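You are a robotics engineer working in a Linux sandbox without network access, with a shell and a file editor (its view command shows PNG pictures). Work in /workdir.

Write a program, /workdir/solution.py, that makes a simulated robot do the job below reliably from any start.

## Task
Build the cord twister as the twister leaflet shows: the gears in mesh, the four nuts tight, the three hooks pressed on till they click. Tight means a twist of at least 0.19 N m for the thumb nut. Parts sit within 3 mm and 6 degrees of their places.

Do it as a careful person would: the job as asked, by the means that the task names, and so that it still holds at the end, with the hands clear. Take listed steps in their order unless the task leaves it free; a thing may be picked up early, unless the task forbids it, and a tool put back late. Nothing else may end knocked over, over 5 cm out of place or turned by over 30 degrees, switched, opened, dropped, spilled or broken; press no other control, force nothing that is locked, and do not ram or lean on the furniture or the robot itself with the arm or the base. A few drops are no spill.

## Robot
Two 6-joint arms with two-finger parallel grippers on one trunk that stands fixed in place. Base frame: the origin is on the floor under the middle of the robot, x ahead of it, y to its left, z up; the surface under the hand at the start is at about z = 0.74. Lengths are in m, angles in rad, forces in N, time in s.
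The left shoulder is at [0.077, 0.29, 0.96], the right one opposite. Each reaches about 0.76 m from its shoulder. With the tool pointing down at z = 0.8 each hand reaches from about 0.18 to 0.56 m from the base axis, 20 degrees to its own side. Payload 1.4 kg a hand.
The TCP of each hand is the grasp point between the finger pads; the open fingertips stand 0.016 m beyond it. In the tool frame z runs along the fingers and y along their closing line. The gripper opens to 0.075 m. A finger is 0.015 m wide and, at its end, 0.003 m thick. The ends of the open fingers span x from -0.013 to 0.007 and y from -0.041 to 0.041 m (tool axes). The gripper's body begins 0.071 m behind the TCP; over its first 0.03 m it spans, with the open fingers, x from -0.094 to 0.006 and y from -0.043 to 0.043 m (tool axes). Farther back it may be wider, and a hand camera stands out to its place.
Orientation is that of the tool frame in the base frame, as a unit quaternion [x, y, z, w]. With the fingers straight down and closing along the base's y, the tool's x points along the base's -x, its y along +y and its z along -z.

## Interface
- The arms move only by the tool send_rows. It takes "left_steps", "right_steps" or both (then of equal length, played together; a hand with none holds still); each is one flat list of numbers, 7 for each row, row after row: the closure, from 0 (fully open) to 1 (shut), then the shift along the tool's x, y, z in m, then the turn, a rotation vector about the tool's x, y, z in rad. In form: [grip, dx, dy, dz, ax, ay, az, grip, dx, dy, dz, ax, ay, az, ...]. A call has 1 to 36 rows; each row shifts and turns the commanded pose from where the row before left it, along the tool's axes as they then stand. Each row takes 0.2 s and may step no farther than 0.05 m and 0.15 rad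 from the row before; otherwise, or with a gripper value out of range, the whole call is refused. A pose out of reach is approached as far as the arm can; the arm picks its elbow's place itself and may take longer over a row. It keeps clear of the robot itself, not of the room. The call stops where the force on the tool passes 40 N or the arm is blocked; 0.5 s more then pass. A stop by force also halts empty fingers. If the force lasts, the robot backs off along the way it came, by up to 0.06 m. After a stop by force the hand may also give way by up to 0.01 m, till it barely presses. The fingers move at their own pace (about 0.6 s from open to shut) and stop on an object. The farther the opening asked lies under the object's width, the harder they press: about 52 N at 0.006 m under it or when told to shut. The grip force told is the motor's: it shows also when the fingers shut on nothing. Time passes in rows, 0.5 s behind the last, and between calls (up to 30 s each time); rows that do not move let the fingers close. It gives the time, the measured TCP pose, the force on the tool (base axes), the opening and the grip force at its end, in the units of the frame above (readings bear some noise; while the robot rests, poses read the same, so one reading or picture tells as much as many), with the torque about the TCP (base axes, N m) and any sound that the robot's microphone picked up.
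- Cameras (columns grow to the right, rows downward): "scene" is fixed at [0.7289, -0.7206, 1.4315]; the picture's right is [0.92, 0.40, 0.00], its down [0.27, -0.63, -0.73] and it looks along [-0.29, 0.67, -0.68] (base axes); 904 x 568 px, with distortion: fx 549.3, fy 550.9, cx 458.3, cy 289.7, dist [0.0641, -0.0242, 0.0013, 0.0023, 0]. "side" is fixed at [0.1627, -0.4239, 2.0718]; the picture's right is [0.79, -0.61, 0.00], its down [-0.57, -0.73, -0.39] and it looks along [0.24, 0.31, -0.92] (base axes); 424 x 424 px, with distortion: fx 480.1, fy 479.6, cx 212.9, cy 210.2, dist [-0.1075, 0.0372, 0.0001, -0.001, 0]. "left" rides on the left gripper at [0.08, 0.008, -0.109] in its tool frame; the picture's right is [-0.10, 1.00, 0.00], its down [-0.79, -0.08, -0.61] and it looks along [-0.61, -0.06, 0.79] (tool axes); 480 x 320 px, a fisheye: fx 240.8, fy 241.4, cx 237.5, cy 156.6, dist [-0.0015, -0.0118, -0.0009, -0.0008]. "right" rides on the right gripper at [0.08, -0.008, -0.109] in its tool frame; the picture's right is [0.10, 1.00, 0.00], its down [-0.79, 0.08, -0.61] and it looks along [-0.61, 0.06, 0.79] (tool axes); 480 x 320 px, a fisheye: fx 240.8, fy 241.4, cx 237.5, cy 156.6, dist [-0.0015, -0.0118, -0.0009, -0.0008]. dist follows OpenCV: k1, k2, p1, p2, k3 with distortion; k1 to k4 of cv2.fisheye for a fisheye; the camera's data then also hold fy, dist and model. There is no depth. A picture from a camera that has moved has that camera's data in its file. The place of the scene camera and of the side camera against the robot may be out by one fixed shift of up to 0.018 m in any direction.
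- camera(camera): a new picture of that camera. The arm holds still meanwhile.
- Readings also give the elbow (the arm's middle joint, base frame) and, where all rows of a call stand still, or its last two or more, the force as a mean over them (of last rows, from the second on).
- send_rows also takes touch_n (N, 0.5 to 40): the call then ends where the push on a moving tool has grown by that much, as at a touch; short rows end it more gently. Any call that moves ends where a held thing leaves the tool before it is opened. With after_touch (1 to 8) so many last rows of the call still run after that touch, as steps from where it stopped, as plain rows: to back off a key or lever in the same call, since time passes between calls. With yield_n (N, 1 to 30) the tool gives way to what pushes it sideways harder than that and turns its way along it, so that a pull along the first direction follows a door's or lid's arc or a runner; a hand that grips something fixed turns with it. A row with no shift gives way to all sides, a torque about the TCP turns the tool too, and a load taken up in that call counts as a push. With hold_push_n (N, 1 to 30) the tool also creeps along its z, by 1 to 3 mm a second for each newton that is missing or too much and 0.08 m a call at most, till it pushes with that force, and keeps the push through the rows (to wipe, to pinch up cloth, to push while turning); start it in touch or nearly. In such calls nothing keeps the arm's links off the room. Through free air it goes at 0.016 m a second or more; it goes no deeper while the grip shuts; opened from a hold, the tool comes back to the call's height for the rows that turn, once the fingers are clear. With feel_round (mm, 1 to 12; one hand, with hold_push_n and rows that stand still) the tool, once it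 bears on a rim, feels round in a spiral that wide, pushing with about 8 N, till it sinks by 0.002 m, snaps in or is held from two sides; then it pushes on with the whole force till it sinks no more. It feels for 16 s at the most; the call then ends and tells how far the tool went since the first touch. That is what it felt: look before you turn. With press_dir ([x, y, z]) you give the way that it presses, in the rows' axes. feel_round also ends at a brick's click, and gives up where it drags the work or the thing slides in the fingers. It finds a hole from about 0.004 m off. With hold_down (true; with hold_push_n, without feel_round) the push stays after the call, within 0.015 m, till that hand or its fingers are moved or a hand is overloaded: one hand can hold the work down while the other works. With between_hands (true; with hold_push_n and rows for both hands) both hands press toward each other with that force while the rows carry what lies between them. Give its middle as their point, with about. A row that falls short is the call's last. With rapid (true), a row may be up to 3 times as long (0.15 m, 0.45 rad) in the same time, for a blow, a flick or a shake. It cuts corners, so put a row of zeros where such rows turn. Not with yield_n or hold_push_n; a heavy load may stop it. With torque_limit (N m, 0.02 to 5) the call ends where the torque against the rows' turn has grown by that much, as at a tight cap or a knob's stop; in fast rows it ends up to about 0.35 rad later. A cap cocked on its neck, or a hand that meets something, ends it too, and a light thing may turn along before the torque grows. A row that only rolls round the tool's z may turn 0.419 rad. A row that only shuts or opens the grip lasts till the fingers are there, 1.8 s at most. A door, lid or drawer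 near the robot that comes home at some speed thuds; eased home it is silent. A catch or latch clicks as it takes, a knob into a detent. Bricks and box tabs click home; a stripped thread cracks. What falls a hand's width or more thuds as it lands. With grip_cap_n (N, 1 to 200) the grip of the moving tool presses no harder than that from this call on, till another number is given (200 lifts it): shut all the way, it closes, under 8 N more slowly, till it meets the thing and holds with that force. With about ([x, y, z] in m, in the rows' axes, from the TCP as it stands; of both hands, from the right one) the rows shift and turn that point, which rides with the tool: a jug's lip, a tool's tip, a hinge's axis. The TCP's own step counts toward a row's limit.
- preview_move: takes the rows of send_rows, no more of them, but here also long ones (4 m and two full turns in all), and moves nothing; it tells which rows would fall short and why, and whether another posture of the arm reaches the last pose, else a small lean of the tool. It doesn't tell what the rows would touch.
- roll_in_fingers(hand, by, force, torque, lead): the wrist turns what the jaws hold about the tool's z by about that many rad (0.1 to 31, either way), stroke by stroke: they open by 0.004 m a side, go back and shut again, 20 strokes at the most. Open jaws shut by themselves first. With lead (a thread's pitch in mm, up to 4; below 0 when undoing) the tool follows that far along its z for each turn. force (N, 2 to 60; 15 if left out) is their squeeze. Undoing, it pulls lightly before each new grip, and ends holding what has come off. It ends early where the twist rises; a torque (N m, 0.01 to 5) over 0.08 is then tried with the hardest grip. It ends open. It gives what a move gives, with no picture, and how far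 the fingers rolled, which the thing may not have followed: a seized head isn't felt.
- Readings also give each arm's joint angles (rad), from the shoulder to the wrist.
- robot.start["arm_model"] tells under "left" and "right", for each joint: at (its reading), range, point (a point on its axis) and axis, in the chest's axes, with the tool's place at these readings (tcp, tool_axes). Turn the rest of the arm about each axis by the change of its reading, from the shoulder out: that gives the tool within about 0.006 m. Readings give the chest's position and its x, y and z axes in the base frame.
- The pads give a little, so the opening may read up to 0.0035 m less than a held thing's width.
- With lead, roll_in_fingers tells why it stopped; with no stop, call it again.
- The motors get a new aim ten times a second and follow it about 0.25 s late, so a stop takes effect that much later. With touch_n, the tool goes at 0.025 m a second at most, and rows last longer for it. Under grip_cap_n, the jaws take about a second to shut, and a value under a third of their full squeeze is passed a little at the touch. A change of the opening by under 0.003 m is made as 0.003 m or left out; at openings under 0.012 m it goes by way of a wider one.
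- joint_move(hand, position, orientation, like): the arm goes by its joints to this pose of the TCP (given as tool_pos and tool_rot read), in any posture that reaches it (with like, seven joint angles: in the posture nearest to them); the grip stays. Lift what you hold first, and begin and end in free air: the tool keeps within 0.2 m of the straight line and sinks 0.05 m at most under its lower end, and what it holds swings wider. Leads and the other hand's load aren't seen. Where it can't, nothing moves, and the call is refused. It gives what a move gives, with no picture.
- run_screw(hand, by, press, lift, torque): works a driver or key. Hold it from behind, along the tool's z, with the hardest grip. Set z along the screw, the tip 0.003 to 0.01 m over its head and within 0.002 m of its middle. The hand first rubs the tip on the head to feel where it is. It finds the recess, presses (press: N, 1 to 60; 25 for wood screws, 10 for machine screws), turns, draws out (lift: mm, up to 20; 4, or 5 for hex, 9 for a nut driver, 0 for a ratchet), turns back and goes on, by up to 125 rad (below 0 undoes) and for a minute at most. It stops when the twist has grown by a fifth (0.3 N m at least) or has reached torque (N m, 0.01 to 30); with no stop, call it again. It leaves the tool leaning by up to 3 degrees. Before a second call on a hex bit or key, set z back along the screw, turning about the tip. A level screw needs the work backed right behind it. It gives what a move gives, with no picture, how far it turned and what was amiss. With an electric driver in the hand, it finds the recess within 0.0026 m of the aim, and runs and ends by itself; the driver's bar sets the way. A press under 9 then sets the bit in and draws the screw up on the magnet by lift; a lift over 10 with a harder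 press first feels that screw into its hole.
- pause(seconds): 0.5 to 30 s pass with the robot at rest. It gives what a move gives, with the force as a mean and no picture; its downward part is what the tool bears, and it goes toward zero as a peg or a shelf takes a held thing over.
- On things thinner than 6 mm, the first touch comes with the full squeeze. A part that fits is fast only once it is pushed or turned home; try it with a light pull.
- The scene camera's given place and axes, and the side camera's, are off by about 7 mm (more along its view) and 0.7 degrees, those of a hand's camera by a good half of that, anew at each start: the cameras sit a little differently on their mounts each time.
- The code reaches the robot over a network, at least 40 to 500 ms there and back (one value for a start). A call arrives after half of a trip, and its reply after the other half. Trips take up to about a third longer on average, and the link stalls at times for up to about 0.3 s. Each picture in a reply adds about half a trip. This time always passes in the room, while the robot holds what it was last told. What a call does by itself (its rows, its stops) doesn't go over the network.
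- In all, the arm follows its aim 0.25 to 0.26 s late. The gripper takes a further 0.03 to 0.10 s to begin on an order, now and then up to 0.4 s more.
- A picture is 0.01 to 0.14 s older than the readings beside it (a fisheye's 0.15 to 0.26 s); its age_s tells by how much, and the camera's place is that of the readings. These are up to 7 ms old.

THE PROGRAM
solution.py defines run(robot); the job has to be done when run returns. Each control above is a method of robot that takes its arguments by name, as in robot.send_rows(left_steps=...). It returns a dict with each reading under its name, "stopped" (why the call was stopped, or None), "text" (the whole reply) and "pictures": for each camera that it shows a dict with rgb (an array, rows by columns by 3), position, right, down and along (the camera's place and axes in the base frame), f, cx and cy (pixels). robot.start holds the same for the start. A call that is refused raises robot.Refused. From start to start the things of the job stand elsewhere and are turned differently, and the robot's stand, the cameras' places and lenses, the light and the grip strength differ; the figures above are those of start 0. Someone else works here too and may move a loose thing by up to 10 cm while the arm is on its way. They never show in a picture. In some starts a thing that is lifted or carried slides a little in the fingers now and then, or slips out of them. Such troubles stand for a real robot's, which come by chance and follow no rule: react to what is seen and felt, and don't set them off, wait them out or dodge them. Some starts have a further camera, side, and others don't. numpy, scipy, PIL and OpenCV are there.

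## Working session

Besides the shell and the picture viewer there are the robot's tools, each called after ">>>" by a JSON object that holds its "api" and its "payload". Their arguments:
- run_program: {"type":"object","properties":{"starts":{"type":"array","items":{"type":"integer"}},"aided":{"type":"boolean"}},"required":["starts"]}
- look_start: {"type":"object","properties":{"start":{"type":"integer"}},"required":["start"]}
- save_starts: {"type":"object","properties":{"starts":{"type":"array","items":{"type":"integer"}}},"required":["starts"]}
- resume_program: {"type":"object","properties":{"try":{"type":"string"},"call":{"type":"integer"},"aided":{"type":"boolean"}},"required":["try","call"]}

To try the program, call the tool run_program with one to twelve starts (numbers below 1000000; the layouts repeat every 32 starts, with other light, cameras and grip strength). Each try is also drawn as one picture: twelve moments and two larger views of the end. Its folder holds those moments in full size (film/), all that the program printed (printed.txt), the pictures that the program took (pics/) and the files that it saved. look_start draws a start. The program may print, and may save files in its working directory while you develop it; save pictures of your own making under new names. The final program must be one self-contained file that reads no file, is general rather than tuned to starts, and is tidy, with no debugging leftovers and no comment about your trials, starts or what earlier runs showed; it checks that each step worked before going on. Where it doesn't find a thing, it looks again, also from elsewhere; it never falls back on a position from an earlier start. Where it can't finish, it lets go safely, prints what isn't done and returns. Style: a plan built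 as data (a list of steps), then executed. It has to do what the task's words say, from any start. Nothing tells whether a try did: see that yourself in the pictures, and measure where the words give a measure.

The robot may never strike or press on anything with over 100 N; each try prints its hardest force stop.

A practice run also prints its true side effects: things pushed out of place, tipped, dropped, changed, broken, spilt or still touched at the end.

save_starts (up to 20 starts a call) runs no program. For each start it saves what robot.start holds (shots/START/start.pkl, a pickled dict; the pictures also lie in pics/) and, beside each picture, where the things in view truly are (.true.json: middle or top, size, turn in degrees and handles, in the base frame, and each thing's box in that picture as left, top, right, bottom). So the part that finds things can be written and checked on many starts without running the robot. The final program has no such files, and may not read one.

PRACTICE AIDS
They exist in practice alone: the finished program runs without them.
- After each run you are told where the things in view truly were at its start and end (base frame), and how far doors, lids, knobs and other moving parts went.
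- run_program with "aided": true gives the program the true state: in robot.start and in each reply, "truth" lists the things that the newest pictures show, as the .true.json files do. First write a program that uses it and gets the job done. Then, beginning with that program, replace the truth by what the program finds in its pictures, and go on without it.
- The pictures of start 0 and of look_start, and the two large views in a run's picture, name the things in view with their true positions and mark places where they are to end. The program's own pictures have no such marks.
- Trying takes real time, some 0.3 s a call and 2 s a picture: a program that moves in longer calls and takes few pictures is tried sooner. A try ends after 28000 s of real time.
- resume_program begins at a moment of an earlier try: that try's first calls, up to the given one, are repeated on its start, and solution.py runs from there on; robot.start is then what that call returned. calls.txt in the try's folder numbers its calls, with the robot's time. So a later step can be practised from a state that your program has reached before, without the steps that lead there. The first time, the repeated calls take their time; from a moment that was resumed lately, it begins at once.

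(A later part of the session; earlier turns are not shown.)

```bash
cd /workdir; cat src/a_head.py src/b_arm.py src/c_shape.py src/d_parts.py
```

```text
"""Builds the cord twister with two arms, guided by the hand cameras."""
import copy
import functools
import itertools

import cv2
import numpy as np
from scipy.linalg import block_diag
from scipy.spatial import ConvexHull
from scipy.spatial.transform import Rotation

MM = 0.001
DEG = np.pi / 180
UP = np.array([0.0, 0.0, 1.0])


class Trouble(Exception):
    """A step did not work out; the message says what was seen or felt."""


# ---------------------------------------------------------------- poses

def unit(v):
    v = np.asarray(v, float)
    return v / (np.linalg.norm(v, axis=-1, keepdims=True) + 1e-12)


def wrap(angle, period=2 * np.pi):
    return (angle + period / 2) % period - period / 2


def turn(vector):
    """Rotation matrices of rotation vectors."""
    vector = np.array(vector, float)
    if vector.ndim == 1:
        return cv2.Rodrigues(vector)[0]
    return Rotation.from_rotvec(vector.reshape(-1, 3)).as_matrix().reshape(vector.shape + (3,))


def turn_vector(matrix):
    return Rotation.from_matrix(matrix[..., :3, :3]).as_rotvec()


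def about(axis, angle):
    return turn(np.multiply.outer(angle, np.eye(3)["xyz".index(axis)]))


def pose(rotation=np.eye(3), place=(0, 0, 0)):
    rotation, place = np.asarray(rotation, float), np.asarray(place, float)
    result = np.zeros(np.broadcast_shapes(rotation.shape[:-2], place.shape[:-1]) + (4, 4))
    result[..., :3, :3], result[..., :3, 3], result[..., 3, 3] = rotation, place, 1
    return result


def inverse(frame):
    back = np.swapaxes(frame[..., :3, :3], -1, -2)
    return pose(back, -(back @ frame[..., :3, 3:])[..., 0])


def apply(frame, points):
    moved = np.asarray(points, float) @ np.swapaxes(frame[..., :3, :3], -1, -2)
    return moved + (frame[..., None, :3, 3] if frame.ndim > 2 and np.ndim(points) > 1 else frame[..., :3, 3])


def shifted(frame, shift):
    return pose(frame[..., :3, :3], frame[..., :3, 3] + shift)


def nudged(frame, step):
    """The frame shifted by step[:3] and turned about its origin by step[3:], in its parent's axes."""
    step = np.asarray(step, float)
    return pose(turn(step[..., 3:]) @ frame[..., :3, :3], frame[..., :3, 3] + step[..., :3])


def difference(frame, other):
    """The step that nudges other into frame."""
    spin = turn_vector(frame[..., :3, :3] @ np.swapaxes(other[..., :3, :3], -1, -2))
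    return np.concatenate([frame[..., :3, 3] - other[..., :3, 3], spin], -1)


def swung(frame, centre, vector):
    """The frame turned about the point centre."""
    rotation = turn(vector)
    return pose(rotation, centre - rotation @ centre) @ frame


def heading(vector):
    return np.arctan2(vector[..., 1], vector[..., 0])


def tool_axes(yaw, tilt):
    """Fingers down, then tipped by tilt toward the heading yaw; the closing line stays level."""
    return about("z", yaw) @ about("y", np.pi - np.asarray(tilt))


def align(source, target):
    """The least rotation vector that takes the direction source to target."""
    axis = np.cross(unit(source), unit(target))
    return unit(axis) * np.arctan2(np.linalg.norm(axis), unit(source) @ unit(target))


def spread(place, spin):
    """Covariance of a pose from its standard deviations."""
    return np.diag(np.r_[np.broadcast_to(place, 3), np.broadcast_to(spin, 3)] ** 2.0)


def jacobian(function, x, h=1e-6):
    value = function(x)
    return value, np.stack([(function(x + h * e) - value) / h for e in np.eye(len(x))], -1)


def grid(*axes):
    return [a.ravel() for a in np.meshgrid(*axes, indexing="ij")]


# ---------------------------------------------------------------- arm

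class Arm:
    """Closed-form kinematics. Joints: heading, shoulder, elbow, wrist pitch, wrist sway, roll."""

    def __init__(self, model, chest):
        used = [0, 1, 3, 4, 5, 6]
        at, limits = np.array(model["at"])[used], np.array(model["range"])[used]
        point = np.array(model["point"])[used] + chest
        axes = Rotation.from_matrix(np.array(model["tool_axes"]).T).as_matrix()
        self.start = pose(axes, np.array(model["tcp"]) + chest)
        self.root = np.r_[point[0, :2], point[1, 2]]
        self.stand_off = np.linalg.norm(point[1] - self.root)
        self.upper, self.fore = np.linalg.norm(point[2:4] - point[1:3], axis=1)
        self.crook = at[2] - np.linalg.norm(align(point[2] - point[1], point[3] - point[2]))
        sway_axis = unit(np.array(model["axis"])[used][4])
        wrist = point[4] + sway_axis * ((point[3] - point[4]) @ sway_axis)
        self.neck = np.linalg.norm(wrist - point[3])
        self.reach = axes.T @ (self.start[:3, 3] - wrist) * [1, 0, 1]
        self.low = np.r_[-2.0, limits[1, 0], self.crook + 0.28, limits[3, 0], limits[4, 0] - np.pi / 2, limits[5, 0]]
        self.high = np.r_[2.0, limits[1:4, 1], limits[4, 1] - np.pi / 2, limits[5, 1]]

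    @staticmethod
    def _plane(angle):
        out = np.stack([np.cos(angle), np.sin(angle), 0 * angle], -1)
        return out, np.cross(UP, out), lambda a: np.sin(a)[..., None] * out + np.cos(a)[..., None] * UP

    def forward(self, joints):
        head, shoulder, elbow, pitch, sway, roll = np.moveaxis(np.asarray(joints, float), -1, 0)
        out, side, lean = self._plane(head)
        total = shoulder + elbow + pitch
        wrist = (self.root + self.stand_off * out + self.upper * lean(shoulder)
                 + self.fore * lean(shoulder + elbow - self.crook) + self.neck * lean(total))
        z = np.cos(sway)[..., None] * lean(total) + np.sin(sway)[..., None] * side
        level = lean(total + np.pi / 2)
        x = np.cos(roll)[..., None] * level + np.sin(roll)[..., None] * np.cross(z, level)
        axes = np.stack([x, np.cross(z, x), z], -1)
        return pose(axes, wrist + axes @ self.reach)

    def joints(self, frame):
        x, z = frame[..., :3, 0], frame[..., :3, 2]
        wrist = frame[..., :3, 3] - frame[..., :3, :3] @ self.reach - self.root
        head = heading(wrist)
        out, side, lean = self._plane(head)
        total = np.arctan2((z * out).sum(-1), z[..., 2]) % (2 * np.pi)
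        sway = np.arcsin(np.clip((z * side).sum(-1), -1, 1))
        level = lean(total + np.pi / 2)
        roll = np.arctan2((x * np.cross(z, level)).sum(-1), (x * level).sum(-1))
        link = wrist - self.stand_off * out - self.neck * lean(total)
        cosine = ((link ** 2).sum(-1) - self.upper ** 2 - self.fore ** 2) / (2 * self.upper * self.fore)
        bend = np.arccos(np.clip(cosine, -1, 1))
        shoulder = (np.arctan2((link * out).sum(-1), link[..., 2])
                    - np.arctan2(self.fore * np.sin(bend), self.upper + self.fore * np.cos(bend)))
        elbow = bend + self.crook
        return np.stack([head, shoulder, elbow, total - shoulder - elbow, sway, roll], -1)

    def margin(self, joints):
        """How far the nearest joint is from its end; below zero out of reach."""
        return np.minimum(joints - self.low, self.high - joints).min(-1)


# ---------------------------------------------------------------- shapes

WIRE_RADIUS = 1.0 * MM


def box(low, high):
    return np.array(list(itertools.product(*zip(low, high))), float)


def path_marks(points, spacing=2.0):
    """Evenly spread points with their directions along a polyline."""
    points = np.asarray(points, float)
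    lengths = np.r_[0, np.cumsum(np.linalg.norm(np.diff(points, axis=0), axis=1))]
    count = max(2, int(round(lengths[-1] / spacing)))
    at = (np.arange(count) + 0.5) * lengths[-1] / count
    piece = np.searchsorted(lengths, at) - 1
    direction = unit(points[piece + 1] - points[piece])
    return np.c_[points[piece] + direction * (at - lengths[piece])[:, None], direction]


def ring_marks(x, y, z, radius, spacing=2.0):
    count = max(10, int(2 * np.pi * radius / spacing))
    angle = (np.arange(count) + 0.5) * 2 * np.pi / count
    cos, sin = np.cos(angle), np.sin(angle)
    return np.c_[x + radius * cos, y + radius * sin, z + 0 * cos, -sin, cos, 0 * cos]


def square_marks(half_x, half_y, z, spacing=4.0):
    corners = [(half_x * a, half_y * b, z) for a, b in ((1, 1), (-1, 1), (-1, -1), (1, -1), (1, 1))]
    return np.vstack([path_marks(corners[i:i + 2], spacing)[1:-1] for i in range(4)])


class Shape:
    """A solid of upright cylinders (x, y, bottom, top, radius) and convex hulls, given in mm.

    marks are points and directions of its sharp edges, and sides the cylinders whose outline shows.
    wire is the middle line of a thin wire on it. bulk is a plainer shape around it, for keeping clear of it.
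    """

    def __init__(self, cylinders=(), hulls=(), marks=(), sides=None, wire=None, bulk=None):
        self.bulk = bulk or self
        self.wire = np.zeros((0, 6)) if wire is None else path_marks(wire) * [MM, MM, MM, 1, 1, 1]
        self.cylinders = np.array(cylinders, float).reshape(-1, 5) * MM
        self.sides = self.cylinders if sides is None else np.array(sides, float).reshape(-1, 5) * MM
        self.corners = [np.array(corners, float) * MM for corners in hulls]
        self.hulls = [np.unique(ConvexHull(c).equations.round(7), axis=0) for c in self.corners]
        self.marks = np.vstack([np.zeros((0, 6)), *marks]) * [MM, MM, MM, 1, 1, 1]
        rims = [ring_marks(x, y, z, r, 5 * MM)[:, :3] for x, y, low, top, r in self.cylinders
                for z in np.linspace(low, top, 2 + int((top - low) / 0.012))]
        self.skin = np.vstack(rims + self.corners + [self.wire[:, :3]])
        self.low, self.high = self.skin.min(0), self.skin.max(0)
        self.middle = (self.low + self.high) / 2
        self.radius = np.linalg.norm(self.skin - self.middle, axis=1).max()

    def edges(self, eye):
        across = np.c_[WIRE_RADIUS * unit(np.cross(self.wire[:, 3:], eye - self.wire[:, :3])), 0 * self.wire[:, 3:]]
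        found = [self.marks, self.wire + across, self.wire - across]
        for x, y, low, top, radius in self.sides:
            offset = eye[:2] - (x, y)
            half = np.arccos(min(radius / (np.linalg.norm(offset) + 1e-9), 1))
            count = max(2, int((top - low) / (2 * MM)))
            z = low + (np.arange(count) + 0.5) * (top - low) / count
            for angle in heading(offset) + np.array([-half, half]):
                found.append(np.c_[0 * z + x + radius * np.cos(angle), 0 * z + y + radius * np.sin(angle),
                                   z, 0 * z, 0 * z, 0 * z + 1])
        found = np.vstack(found)
        return found[:, :3], found[:, 3:]

    def hides(self, eye, points, grown=-0.2 * MM):
        """Which of the points lie behind the solid, seen from eye."""
        ray = points - eye
        ray = np.where(abs(ray) < 1e-9, 1e-9, ray)
        hidden = np.zeros(len(points), bool)
        for x, y, low, top, radius in self.cylinders:
            offset = eye[:2] - (x, y)
            a, b = (ray[:, :2] ** 2).sum(1), ray[:, :2] @ offset
            square = b * b - a * (offset @ offset - (radius + grown) ** 2)
            root = np.sqrt(np.maximum(square, 0))
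            ends = np.sort((np.array([low - grown, top + grown]) - eye[2]) / ray[:, 2:], axis=1)
            enter, leave = np.maximum((-b - root) / a, ends[:, 0]), np.minimum((-b + root) / a, ends[:, 1])
            hidden |= (square > 0) & (np.maximum(enter, 0) < np.minimum(leave, 1))
        for planes in self.hulls:
            slope = ray @ planes[:, :3].T
            slope = np.where(abs(slope) < 1e-12, 1e-12, slope)
            cut = (grown - planes[:, :3] @ eye - planes[:, 3]) / slope
            hidden |= np.where(slope < 0, cut, 0).max(1) < np.where(slope > 0, cut, 1).min(1).clip(None, 1)
        return hidden

    def distance(self, points):
        nearest = np.full(len(points), 1.0)
        for x, y, low, top, radius in self.cylinders:
            out = np.hypot(points[:, 0] - x, points[:, 1] - y) - radius
            over = np.maximum(low - points[:, 2], points[:, 2] - top)
            nearest = np.minimum(nearest, np.where((out > 0) & (over > 0), np.hypot(out, over), np.maximum(out, over)))
        for planes in self.hulls:
            nearest = np.minimum(nearest, (points @ planes[:, :3].T + planes[:, 3]).max(1))
        return nearest


class Body:
    """A shape at a pose that is known to within the covariance doubt."""

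    def __init__(self, shape, frame, doubt=None):
        self.shape, self.frame, self.doubt = shape, frame, doubt

    @property
    def middle(self):
        return apply(self.frame, self.shape.middle)

    def hides(self, eye, points, **grown):
        back = inverse(self.frame)
        return self.shape.hides(apply(back, eye), apply(back, points), **grown)

    def distance(self, points, horizon=0.06):
        """Distances to the body, exact as far as the horizon."""
        local, shape = apply(inverse(self.frame), points), self.shape.bulk
        near = ((local > shape.low - horizon) & (local < shape.high + horizon)).all(-1)
        found = np.full(near.shape, horizon)
        found[near] = np.minimum(shape.distance(local[near]), horizon)
        return found


# ---------------------------------------------------------------- the kit (mm)

TABLE_LEVEL, MAT_LEVEL, PLATE_LEVEL = 0.740, 0.748, 0.778
SHAFT_CIRCLE = 40.5
BUSHES = [(0.0, 0.0)] + [(SHAFT_CIRCLE * np.cos(a), SHAFT_CIRCLE * np.sin(a)) for a in np.radians([0, 120, 240])]
STUDS = [(58.0, 58.0), (58.0, -58.0), (-58.0, 58.0), (-58.0, -58.0)]
BUSH_TOP, STUD_TOP = 12.2, 54.3

BASE = Shape(
    cylinders=[(x, y, 0, BUSH_TOP, 9.3) for x, y in BUSHES] + [(x, y, 0, STUD_TOP, 2.8) for x, y in STUDS],
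    hulls=[box((-78, -78, -8), (78, 78, 0))],
    marks=[square_marks(78, 78, 0), square_marks(78, 78, -8)]
    + [ring_marks(x, y, z, r) for x, y in BUSHES for z, r in ((0, 9.3), (BUSH_TOP, 9.3), (BUSH_TOP, 3.5))],
    sides=[(x, y, 0, BUSH_TOP, 9.3) for x, y in BUSHES])


def gear_shape(teeth, root, tip, bottom, top, hub_top, height):
    hub, shaft = 7.9, 3.7
    flank = np.array([(root, -2.15), (tip, -1.0), (tip, 1.0), (root, 2.15)])
    marks = [ring_marks(0, 0, z, r) for z, r in ((top, hub), (hub_top, hub), (hub_top, shaft), (height, 2.3))]
    hulls = []
    for spin in about("z", np.arange(teeth) * 2 * np.pi / teeth):
        faces = [np.c_[flank, [z] * 4] @ spin.T for z in (bottom, top)]
        hulls.append(np.vstack(faces))
        for a, b, c, d in faces:
            marks += [path_marks([a, b]), path_marks([c, d]), np.r_[(b + c) / 2, unit(c - b)][None]]
    round_parts = [(0, 0, 0, height, shaft), (0, 0, top, hub_top, hub)]
    return Shape(round_parts + [(0, 0, bottom, top, root)], hulls, marks,
                 sides=[(0, 0, 1, bottom, shaft), round_parts[1], (0, 0, hub_top, height - 2, shaft)],
                 bulk=Shape(round_parts + [(0, 0, bottom, top, tip)]))


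DRIVE_GEAR = gear_shape(20, 22.0, 27.0, 34.0, 43.2, 54.5, 70.0)
SMALL_GEAR = gear_shape(12, 12.0, 16.9, 11.7, 20.8, 32.2, 52.0)
SPACER = Shape([(0, 0, 0, 35.5, 7.9)], marks=[ring_marks(0, 0, z, r) for z in (0, 35.5) for r in (7.9, 3.8)])
NUT = Shape([(0, 0, 0, 6, 6.9), (0, 0, 6, 14, 12.4)],
            marks=[ring_marks(0, 0, z, r) for z, r in ((0, 3.1), (0, 6.9), (6, 6.9), (6, 12.4), (14, 12.4), (14, 3.1))])
HOOK = Shape([(0, 0, 0, 17, 8.7)], marks=[ring_marks(0, 0, z, r) for z, r in ((0, 3.9), (0, 8.7), (17, 8.7))],
             wire=[(0, 0, 17), (0, 0, 23.5)] + [(6.9 * np.cos(a), 0, 33.2 + 6.9 * np.sin(a))
                                                for a in np.radians(np.arange(-45, 176, 20))],
             bulk=Shape([(0, 0, 0, 17, 8.7), (0, 0, 17, 25, 1.5), (0, 0, 25, 41, 8)]))
COVER = Shape(
    cylinders=[(0, 0, 4, 22.5, 10.8)], hulls=[box((-72, -72, 0), (72, 72, 4))],
    marks=[square_marks(72, 72, 0), square_marks(72, 72, 4)]
    + [ring_marks(0, 0, z, r) for z, r in ((4, 10.8), (22.5, 10.8), (22.5, 4.3))]
    + [ring_marks(x, y, 4, 3.7) for x, y in STUDS] + [ring_marks(x, y, 4, 6.9) for x, y in BUSHES[1:]])

# The work station, in the axes of the base.
MAT = Shape(hulls=[box((-205, -322, -60), (125, 320, -30))])
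STOPS = Shape(hulls=[box((-88, -88, -30), (88, 88, -13))])
RACK = Shape(hulls=[box((-171, 155, -30), (85, 195.5, 8))])
RACK_HOLES = [(-25, 175), (-85, 175), (-145, 175)]
RAILS = Shape(hulls=[box((-25, -268, -30), (95, -180, -14))])
LEAFLET = Shape(hulls=[[(x, y, z) for y in (-212, 212) for x, z in ((0, 0), (158, 276), (212, 0))]])
LEAFLET_PLACE = np.array([175, 38, -36]) * MM
TABLE = Shape(hulls=[box((-245, -1000, -136), (1000, 1000, -38))])

# The robot's own stand, in the robot's axes.
STAND = Shape(cylinders=[(60, y, 850, 1000, 60) for y in (-300, 300)],
              hulls=[box((-100, -436, 808), (163, 436, 852)), box((-100, -110, 600), (110, 110, 808))])
```

```bash
cd /workdir; cat src/e_vision.py src/f_hand.py
```

```text
# ---------------------------------------------------------------- pictures

class Shot:
    """One picture with its lens, the camera's pose and the bodies of the hand that took it."""

    def __init__(self, picture):
        self.rgb = np.asarray(picture["rgb"])
        self.focal = np.array([picture["f"], picture.get("fy", picture["f"])], float)
        self.centre = np.array([picture["cx"], picture["cy"]], float)
        self.lens = np.array(picture.get("dist", np.zeros(5)), float)
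        self.fisheye = picture.get("model") == "fisheye"
        axes = np.array([picture["right"], picture["down"], picture["along"]], float).T
        self.told = pose(Rotation.from_matrix(axes).as_matrix(), picture["position"])
        self.frame, self.blockers = self.told, []
        self.prepare()

    def prepare(self):
        self.image = cv2.GaussianBlur(self.rgb.astype(np.float32), (0, 0), 0.7)
        across, down = (cv2.Sobel(self.image, cv2.CV_32F, *order, scale=1 / 8) for order in ((1, 0), (0, 1)))
        xx, xy, yy = (across * across).sum(2), (across * down).sum(2), (down * down).sum(2)
        self.grain = np.sqrt(np.median(xx + yy))
        self.slant = np.dstack([xx - yy, 2 * xy]) / (xx + yy + (3 + 2 * self.grain) ** 2)[..., None]

    @property
    def eye(self):
        return self.frame[:3, 3]

    def from_tool(self):
        """The same shot in the axes of the tool that took it."""
        shot = copy.copy(self)
        shot.frame, shot.blockers = inverse(self.tool) @ self.frame, [Body(self.blockers[0].shape, pose())]
        return shot

    def pixels(self, points):
        local = (np.asarray(points) - self.eye) @ self.frame[:3, :3]
        x, y, z = np.moveaxis(local, -1, 0)
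        k = self.lens
        if self.fisheye:
            radius = np.hypot(x, y) + 1e-12
            angle = np.arctan2(radius, z)
            square = np.minimum(angle * angle, 2)
            gain = angle * (1 + square * (k[0] + square * (k[1] + square * (k[2] + square * k[3])))) / radius
            return np.stack([x * gain, y * gain], -1) * self.focal + self.centre
        x, y = x / np.maximum(z, 1e-3), y / np.maximum(z, 1e-3)
        square = np.minimum(x * x + y * y, 1.5)
        gain = 1 + square * (k[0] + square * (k[1] + square * k[4]))
        return np.stack([x * gain + 2 * k[2] * x * y + k[3] * (square + 2 * x * x),
                         y * gain + 2 * k[3] * x * y + k[2] * (square + 2 * y * y)], -1) * self.focal + self.centre

    def rays(self, pixels):
        matrix = np.array([[self.focal[0], 0, self.centre[0]], [0, self.focal[1], self.centre[1]], [0, 0, 1]])
        straighten = cv2.fisheye.undistortPoints if self.fisheye else cv2.undistortPoints
        flat = straighten(np.array(pixels, float).reshape(-1, 1, 2), matrix, self.lens).reshape(-1, 2)
        return unit(np.c_[flat, np.ones(len(flat))]) @ self.frame[:3, :3].T

    def on_level(self, pixels, z):
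        rays = self.rays(pixels)
        return self.eye + rays * ((z - self.eye[2]) / np.minimum(rays[:, 2], -0.02))[:, None]

    def shows(self, points, others=(), grown=-0.2 * MM):
        """Which points are inside the picture and behind neither the hand nor the other bodies."""
        pixels = self.pixels(points)
        seen = ((pixels > 3) & (pixels < np.array(self.rgb.shape[1::-1]) - 4)).all(1)
        if self.fisheye:
            seen &= np.linalg.norm((pixels - self.centre) / self.focal, axis=1) < 1
        for body, margin in [(b, 1.5 * MM) for b in self.blockers] + [(b, grown) for b in others]:
            if seen.any():
                rays, centre = points[seen] - self.eye, body.middle - self.eye
                along = np.clip(rays @ centre / (rays * rays).sum(1), 0, 1)
                near = np.linalg.norm(along[:, None] * rays - centre, axis=1) < body.shape.radius + 2 * abs(margin)
                if near.any():
                    near = np.flatnonzero(seen)[near]
                    seen[near] = ~body.hides(self.eye, points[near], grown=margin)
        return seen

    def sample(self, pixels, image=None, smooth=cv2.INTER_LINEAR):
        image = self.image if image is None else image
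        pixels = np.asarray(pixels, np.float32)
        flat = pixels.reshape(-1, 1, 2) if pixels.ndim < 3 else pixels
        values = cv2.remap(image, flat, None, smooth, borderMode=cv2.BORDER_REPLICATE)
        return values.reshape(pixels.shape[:-1] + image.shape[2:])

    def outline(self, body, others=()):
        """The body's visible edge points, their pixels and edge normals, and the share in view."""
        eye = apply(inverse(body.frame), self.eye)
        local, directions = body.shape.edges(eye)
        facing = ~body.shape.hides(eye, local)
        local, directions = local[facing], directions[facing]
        seen = self.shows(apply(body.frame, local), others)
        local, directions = local[seen], directions[seen]
        pixels = self.pixels(apply(body.frame, local))
        along = unit(self.pixels(apply(body.frame, local + 1e-4 * directions)) - pixels)
        return local, pixels, np.c_[-along[:, 1], along[:, 0]], seen.mean()

    def agreement(self, pixels, normals):
        """Per edge point, from 1 on an edge that runs the right way to -1 on one that runs across."""
        double = np.c_[normals[:, 0] ** 2 - normals[:, 1] ** 2, 2 * normals[:, 0] * normals[:, 1]]
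        return (self.sample(pixels, self.slant) * double).sum(-1)

    def nearest_edges(self, pixels, normals, sigma):
        """Offsets to the likeliest edge along each normal, and how much each one counts."""
        steps = np.arange(-np.ceil(2.5 * sigma) - 0.5, np.ceil(2.5 * sigma) + 0.51, 0.5)
        lines = pixels[:, None] + steps[:, None] * normals[:, None]
        along = np.c_[normals[:, 1], -normals[:, 0]][:, None]
        colour = sum(self.sample(lines + k * along, smooth=cv2.INTER_CUBIC) for k in (-1, 0, 1)) / 3
        slope, steps = np.linalg.norm(colour[:, 2:] - colour[:, :-2], axis=2), steps[1:-1]
        peak = (slope[:, 1:-1] >= slope[:, :-2]) & (slope[:, 1:-1] > slope[:, 2:])
        score = peak * np.minimum(slope[:, 1:-1], 25) * np.exp(-0.5 * (steps[1:-1] / sigma) ** 2)
        row, best = np.arange(len(pixels)), score.argmax(1) + 1
        before, top, after = slope[row, best - 1], slope[row, best], slope[row, best + 1]
        offsets = steps[best] + np.clip(0.25 * (before - after) / np.minimum(before - 2 * top + after, -1e-6), -1, 1)
        return offsets, (score.max(1) > 0) * np.clip((top - 1 - self.grain) / 8, 0, 1)

    def match(self, body, others=()):
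        """How well the body's outline lies on edges of the picture (0 to 1), and the share in view."""
        _, pixels, normals, share = self.outline(body, others)
        if len(pixels) < 8:
            return 0.0, 0.0
        offsets, weights = self.nearest_edges(pixels, normals, 1.0)
        straight = self.agreement(pixels + offsets[:, None] * normals, normals)
        return float(np.mean(weights * np.exp(-(offsets / 1.1) ** 2) * np.clip(straight * 2, 0, 1))), share

    def slide(self, body, others=()):
        """The body's frame, moved across the line of sight within its doubt to where it fits best, and that fit."""
        _, pixels, normals, _ = self.outline(body, others)
        if len(pixels) < 8:
            return body.frame, 0.0
        middle = body.middle
        _, gain = jacobian(lambda step: self.pixels(middle + step), np.zeros(3))
        blur = gain @ body.doubt[:3, :3] @ gain.T + 0.01 * np.eye(2)
        reach = np.minimum(np.ceil(3 * np.sqrt(np.diag(blur) + 1)), 30)
        thin = slice(None, None, 1 + len(pixels) // 120)
        best = np.zeros(2)
        for xs, ys in ([np.arange(-r, r + 1, 2.0) for r in reach], [(-1, 0, 1)] * 2):
            shifts = best + np.stack(grid(xs, ys), -1)
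            score = self.agreement(pixels[thin] + shifts[:, None], normals[thin]).mean(1)
            score -= 0.012 * (shifts @ np.linalg.inv(blur + np.eye(2)) * shifts).sum(1)
            best = shifts[score.argmax()]
        return shifted(body.frame, body.doubt[:3, :3] @ gain.T @ np.linalg.solve(blur, best)), float(score.max())


def fit(body, shots, others=(), start=None, sigmas=(2.5, 1.8, 1.3, 1.0, 1.0), noise=1.2):
    """The body's pose and doubt after matching its edges in the shots, weighed against what was known."""
    moved = Body(body.shape, body.frame if start is None else start)
    known = np.linalg.inv(body.doubt)
    normal = known
    for sigma in sigmas:
        found = []
        for shot in shots:
            local, pixels, normals, _ = shot.outline(moved, others)
            if len(local) >= 8:
                offsets, weights = shot.nearest_edges(pixels, normals, sigma)
                targets = pixels + offsets[:, None] * normals
                weights = weights * np.clip(0.3 + 1.5 * shot.agreement(targets, normals), 0.05, 1)
                found.append((shot, local, normals, targets, weights))
        for _ in range(2):
            normal, pull = known, known @ difference(moved.frame, body.frame)
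            for shot, local, normals, targets, weights in found:
                points = apply(moved.frame, local)
                miss, slope = jacobian(lambda s: ((shot.pixels(points + s) - targets) * normals).sum(1), np.zeros(3))
                slope = np.c_[slope, np.cross(points - moved.frame[:3, 3], slope)]
                weights = weights / (1 + (miss / (0.5 * sigma)) ** 2) / noise ** 2
                normal, pull = normal + slope.T @ (weights[:, None] * slope), pull + slope.T @ (weights * miss)
            moved.frame = nudged(moved.frame, -np.linalg.solve(normal, pull))
    moved.doubt = np.linalg.inv(normal)
    return moved


def track(body, shot, others=()):
    """Follows a body into a new shot. Gives the body, how well it matches, and the share in view."""
    tries = [fit(body, [shot], others, start) for start in (body.frame, shot.slide(body, others)[0])]
    scores = [shot.match(found, others) for found in tries]
    best = int(scores[1][0] > scores[0][0] + 0.02)
    return tries[best], *scores[best]


# ---------------------------------------------------------------- hand

FINGER_BACK = np.array([(-7.2, 0, 16), (-17.7, 0, 5), (-27.2, 0, -10), (-36.6, 0, -25), (-46.9, 0, -40)])
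FINGER_OUTSIDE = np.array([(6.3, 2.3, 16), (6.8, 4.2, 3), (6.7, 6.6, -10), (8.4, 9.4, -22), (8.6, 14.7, -35),
                           (9.0, 20.3, -50)])
# Cross sections of a finger: z, then from and to in x, then its thickness.
FINGER_CUTS = np.array([(16, -7, 6.5, 3), (3, -17, 7, 4.8), (-10, -27, 7, 7.2), (-22, -35, 8, 10), (-40, -49, 9, 18),
                        (-55, -72, 9, 23), (-71, -94, 9, 25)])
OPENING = 75 * MM


def hand_shape(width):
    """Fingers and palm, as they block the hand camera's view."""
    hulls = [box((-94, -46, -105), (9, 46, -66))]
    for side, (a, b) in itertools.product((1, -1), ((0, 2), (2, 3), (3, 6))):
        hulls.append([(x, side * (width / MM / 2 + y), z) for z, back, front, thick in FINGER_CUTS[[a, b]]
                      for x in (back, front) for y in (0.6, thick)])
    return Shape(hulls=hulls)


@functools.lru_cache(maxsize=64)
def hand_balls(width):
    """Balls (x, y, z, radius) that fill the fingers, the palm and the wrist."""
    balls = []
    for z in (14.5, 11, 7, 3, -2, -7, -13, -20, -28, -38, -49, -61):
        back, front, thick = (np.interp(-z, -FINGER_CUTS[:, 0], FINGER_CUTS[:, k]) for k in (1, 2, 3))
        radius = thick / 2
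        count = int(np.ceil((front - back - thick) / max(3.5, 1.3 * radius))) + 1
        balls += [(x, side * (width / MM / 2 + radius), z, radius)
                  for x in np.linspace(back + radius, front - radius, count) for side in (1, -1)]
    balls += [(x, y, -84, 16) for x in np.linspace(-80, -8, 5) for y in np.linspace(-34, 34, 5)]
    balls += [(-44, 0, z, 36) for z in (-120, -150, -180)] + [(-44, 0, -225, 48), (-95, 0, -168, 40)]
    return np.array(balls) * MM


def camera_balls(camera):
    """Balls that fill the hand camera and its rod."""
    lens = camera[:3, 3] / MM
    housing = lens - 4 * camera[:3, 2]
    balls = [(*(housing + camera[:3, :3] @ corner), 8) for corner in box((-6, -6, -6), (6, 6, 6))]
    balls += [(*(lens + share * (np.array([-44, 0, -112]) - lens)), 6) for share in np.linspace(0.12, 0.75, 9)]
    return np.array(balls) * MM


class Hand:
    """Moves one arm. Its public poses are true ones; the motors' readings differ by the joint offsets."""

    def __init__(self, robot, side):
        start = robot.start
        self.robot, self.side = robot, side
        self.arm = Arm(start["arm_model"][side], np.array(start["chest position"]))
        self.told_mount = inverse(self.arm.start) @ Shot(start["pictures"][side]).told
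        self.mount, self.offsets, self.stand = self.told_mount, np.zeros(6), np.zeros(3)
        self.command = self.arm.start
        self.gap, self.load = OPENING, None
        self.note(start)

    def note(self, reply):
        self.reply = reply
        self.reading = pose(Rotation.from_quat(reply[self.side + "_tool_rot"]).as_matrix(),
                            reply[self.side + "_tool_pos"])
        self.width = reply[self.side + "_grip_width"]
        self.force = np.array(reply[self.side + "_contact_force"])

    def true(self, reading):
        return self.frame_at(self.arm.joints(reading))

    def joints(self, frame):
        return self.arm.joints(shifted(frame, -self.stand)) - self.offsets

    def frame_at(self, joints):
        return shifted(self.arm.forward(joints + self.offsets), self.stand)

    def margin(self, frame):
        return self.arm.margin(self.joints(frame))

    def balls(self, width, load=None):
        """Balls that fill the hand and the load, a body in the tool's axes."""
        balls = np.vstack([hand_balls(width), camera_balls(self.mount)])
        if load is None:
            return balls
        skin = apply(load.frame, np.vstack([load.shape.bulk.skin, load.shape.marks[::8, :3]]))
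        return np.vstack([balls, np.c_[skin, np.zeros(len(skin))]])

    def within_reach(self, frame):
        return self.frame_at(np.clip(self.joints(frame), self.arm.low, self.arm.high))

    @property
    def frame(self):
        return self.true(self.reading)

    @property
    def aim(self):
        return self.true(self.command)

    def rows(self, frames, gaps, stride, twist):
        """Rows that take the command through the frames, none longer than stride or twist."""
        rows, command = [], self.command
        joints = np.clip(self.joints(np.array(frames)), self.arm.low, self.arm.high)
        for target, gap in zip(self.arm.forward(joints), gaps):
            step = difference(target, command)
            count = int(np.ceil(max(np.linalg.norm(step[:3]) / stride, np.linalg.norm(step[3:]) / twist, 1e-9)))
            for _ in range(count):
                local = command[:3, :3].T @ step.reshape(2, 3).T / count
                command = nudged(command, step / count)
                rows.append(([float(np.clip(1 - gap / OPENING, 0, 1)), *local.T.ravel().tolist()], command))
        return rows

    def play(self, frames, gaps=None, rest=0, stride=0.045, twist=0.14, **options):
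        """Commands the frames in turn and rests for some rows. Gives why it stopped early, if it did."""
        frames = list(frames) + [frames[-1]] * rest
        gaps = list(np.broadcast_to(self.gap if gaps is None else gaps, len(frames) - rest))
        rows = self.rows(frames, gaps + gaps[-1:] * rest, stride, twist)
        for first in range(0, len(rows), 36):
            chunk = rows[first:first + 36]
            reply = self.robot.send_rows(**{self.side + "_steps": [x for row, _ in chunk for x in row]}, **options)
            self.note(reply)
            self.command, self.gap = chunk[-1][1], (1 - chunk[-1][0][0]) * OPENING
            if reply["stopped"] or "out of reach" in reply["text"]:
                self.command = self.reading
                return reply["stopped"] or "out of reach"
        return None

    def go(self, frames, rest=0, **options):
        """Moves through free air."""
        stopped = self.play(frames, rest=rest, **options)
        if stopped:
            raise Trouble(f"the {self.side} hand was stopped: {stopped}")

    def settle(self, target, within=0.5 * MM, tries=4):
        """Corrects for the joints' friction till the hand is at the target."""
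        for _ in range(tries):
            miss = difference(target, self.frame)
            if np.linalg.norm(miss[:3]) < within and np.linalg.norm(miss[3:]) < 12 * within:
                break
            self.go([nudged(self.aim, miss)], rest=1)

    def set_gap(self, gap, **options):
        self.go([self.aim], gaps=gap, **options)

    def look(self):
        shot = Shot(self.robot.camera(camera=self.side)["pictures"][self.side])
        shot.hand, shot.width, shot.reading = self, self.width, shot.told @ inverse(self.told_mount)
        self.place_shot(shot)
        return shot

    def place_shot(self, shot):
        shot.tool = self.true(shot.reading)
        shot.frame = shot.tool @ self.mount
        shot.blockers = [Body(hand_shape(shot.width), shot.tool)]


def find_mount(hand, shots):
    """The camera's true place on the hand, and its doubt, from the outline of the dark fingers."""
    def outline(shot, mount):
        shot.frame = mount
        marks, inward = [], []
        for side in (1, -1):
            for line, way in ((FINGER_BACK, side), (FINGER_OUTSIDE, -side)):
                if line is FINGER_OUTSIDE or shot.width > 30 * MM:
                    marks.append(path_marks((line + (0, shot.width / MM / 2 + 0.6, 0)) * (1, side, 1), 2.5))
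                    inward += [way] * len(marks[-1])
        points, directions = np.vstack(marks)[:, :3] * MM, np.vstack(marks)[:, 3:]
        pixels = shot.pixels(points)
        along = unit(shot.pixels(points + 1e-4 * directions) - pixels)
        normals = np.c_[-along[:, 1], along[:, 0]]
        return points, pixels, normals * (np.sign(normals[:, 0]) * inward)[:, None]

    def darkening(shot, pixels, normals, half):
        return (shot.sample(pixels - half * normals) - shot.sample(pixels + half * normals)).mean(-1)

    shifts = np.stack(grid(np.arange(-24, 25.0), np.arange(-24, 25.0)), -1)
    score = 0
    for shot in shots:
        _, pixels, normals = outline(shot, hand.told_mount)
        score = score + darkening(shot, pixels + shifts[:, None], normals, 3).clip(-30, 30).mean(1)
    sideways = -shifts[score.argmax()] / shots[0].focal * np.linalg.norm(hand.told_mount[:3, 3])
    mount = shifted(hand.told_mount, hand.told_mount[:3, :2] @ sideways)
    known = np.linalg.inv(spread(4 * MM, 0.35 * DEG))
    for sigma in (5, 4, 3, 2, 1.5, 1, 1):
        normal, pull = known, known @ difference(mount, hand.told_mount)
        for shot in shots:
            points, pixels, normals = outline(shot, mount)
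            steps = np.arange(-2 * sigma, 2 * sigma + 0.01, 0.1)
            contrast = darkening(shot, pixels + steps[:, None, None] * normals, normals, 0.8)
            best = (contrast * np.exp(-0.1 * (steps / sigma) ** 2)[:, None]).argmax(0)
            targets = pixels + steps[best, None] * normals

            def misses(step):
                shot.frame = nudged(mount, step)
                return ((shot.pixels(points) - targets) * normals).sum(1)

            miss, slope = jacobian(misses, np.zeros(6))
            weights = np.clip(contrast.max(0) / 12 - 0.2, 0, 1) / (1 + (miss / (0.6 * sigma)) ** 2) / len(shots)
            normal, pull = normal + slope.T @ (weights[:, None] * slope), pull + slope.T @ (weights * miss)
        mount = nudged(mount, -np.linalg.solve(normal, pull))
    return mount, np.linalg.inv(normal)
```

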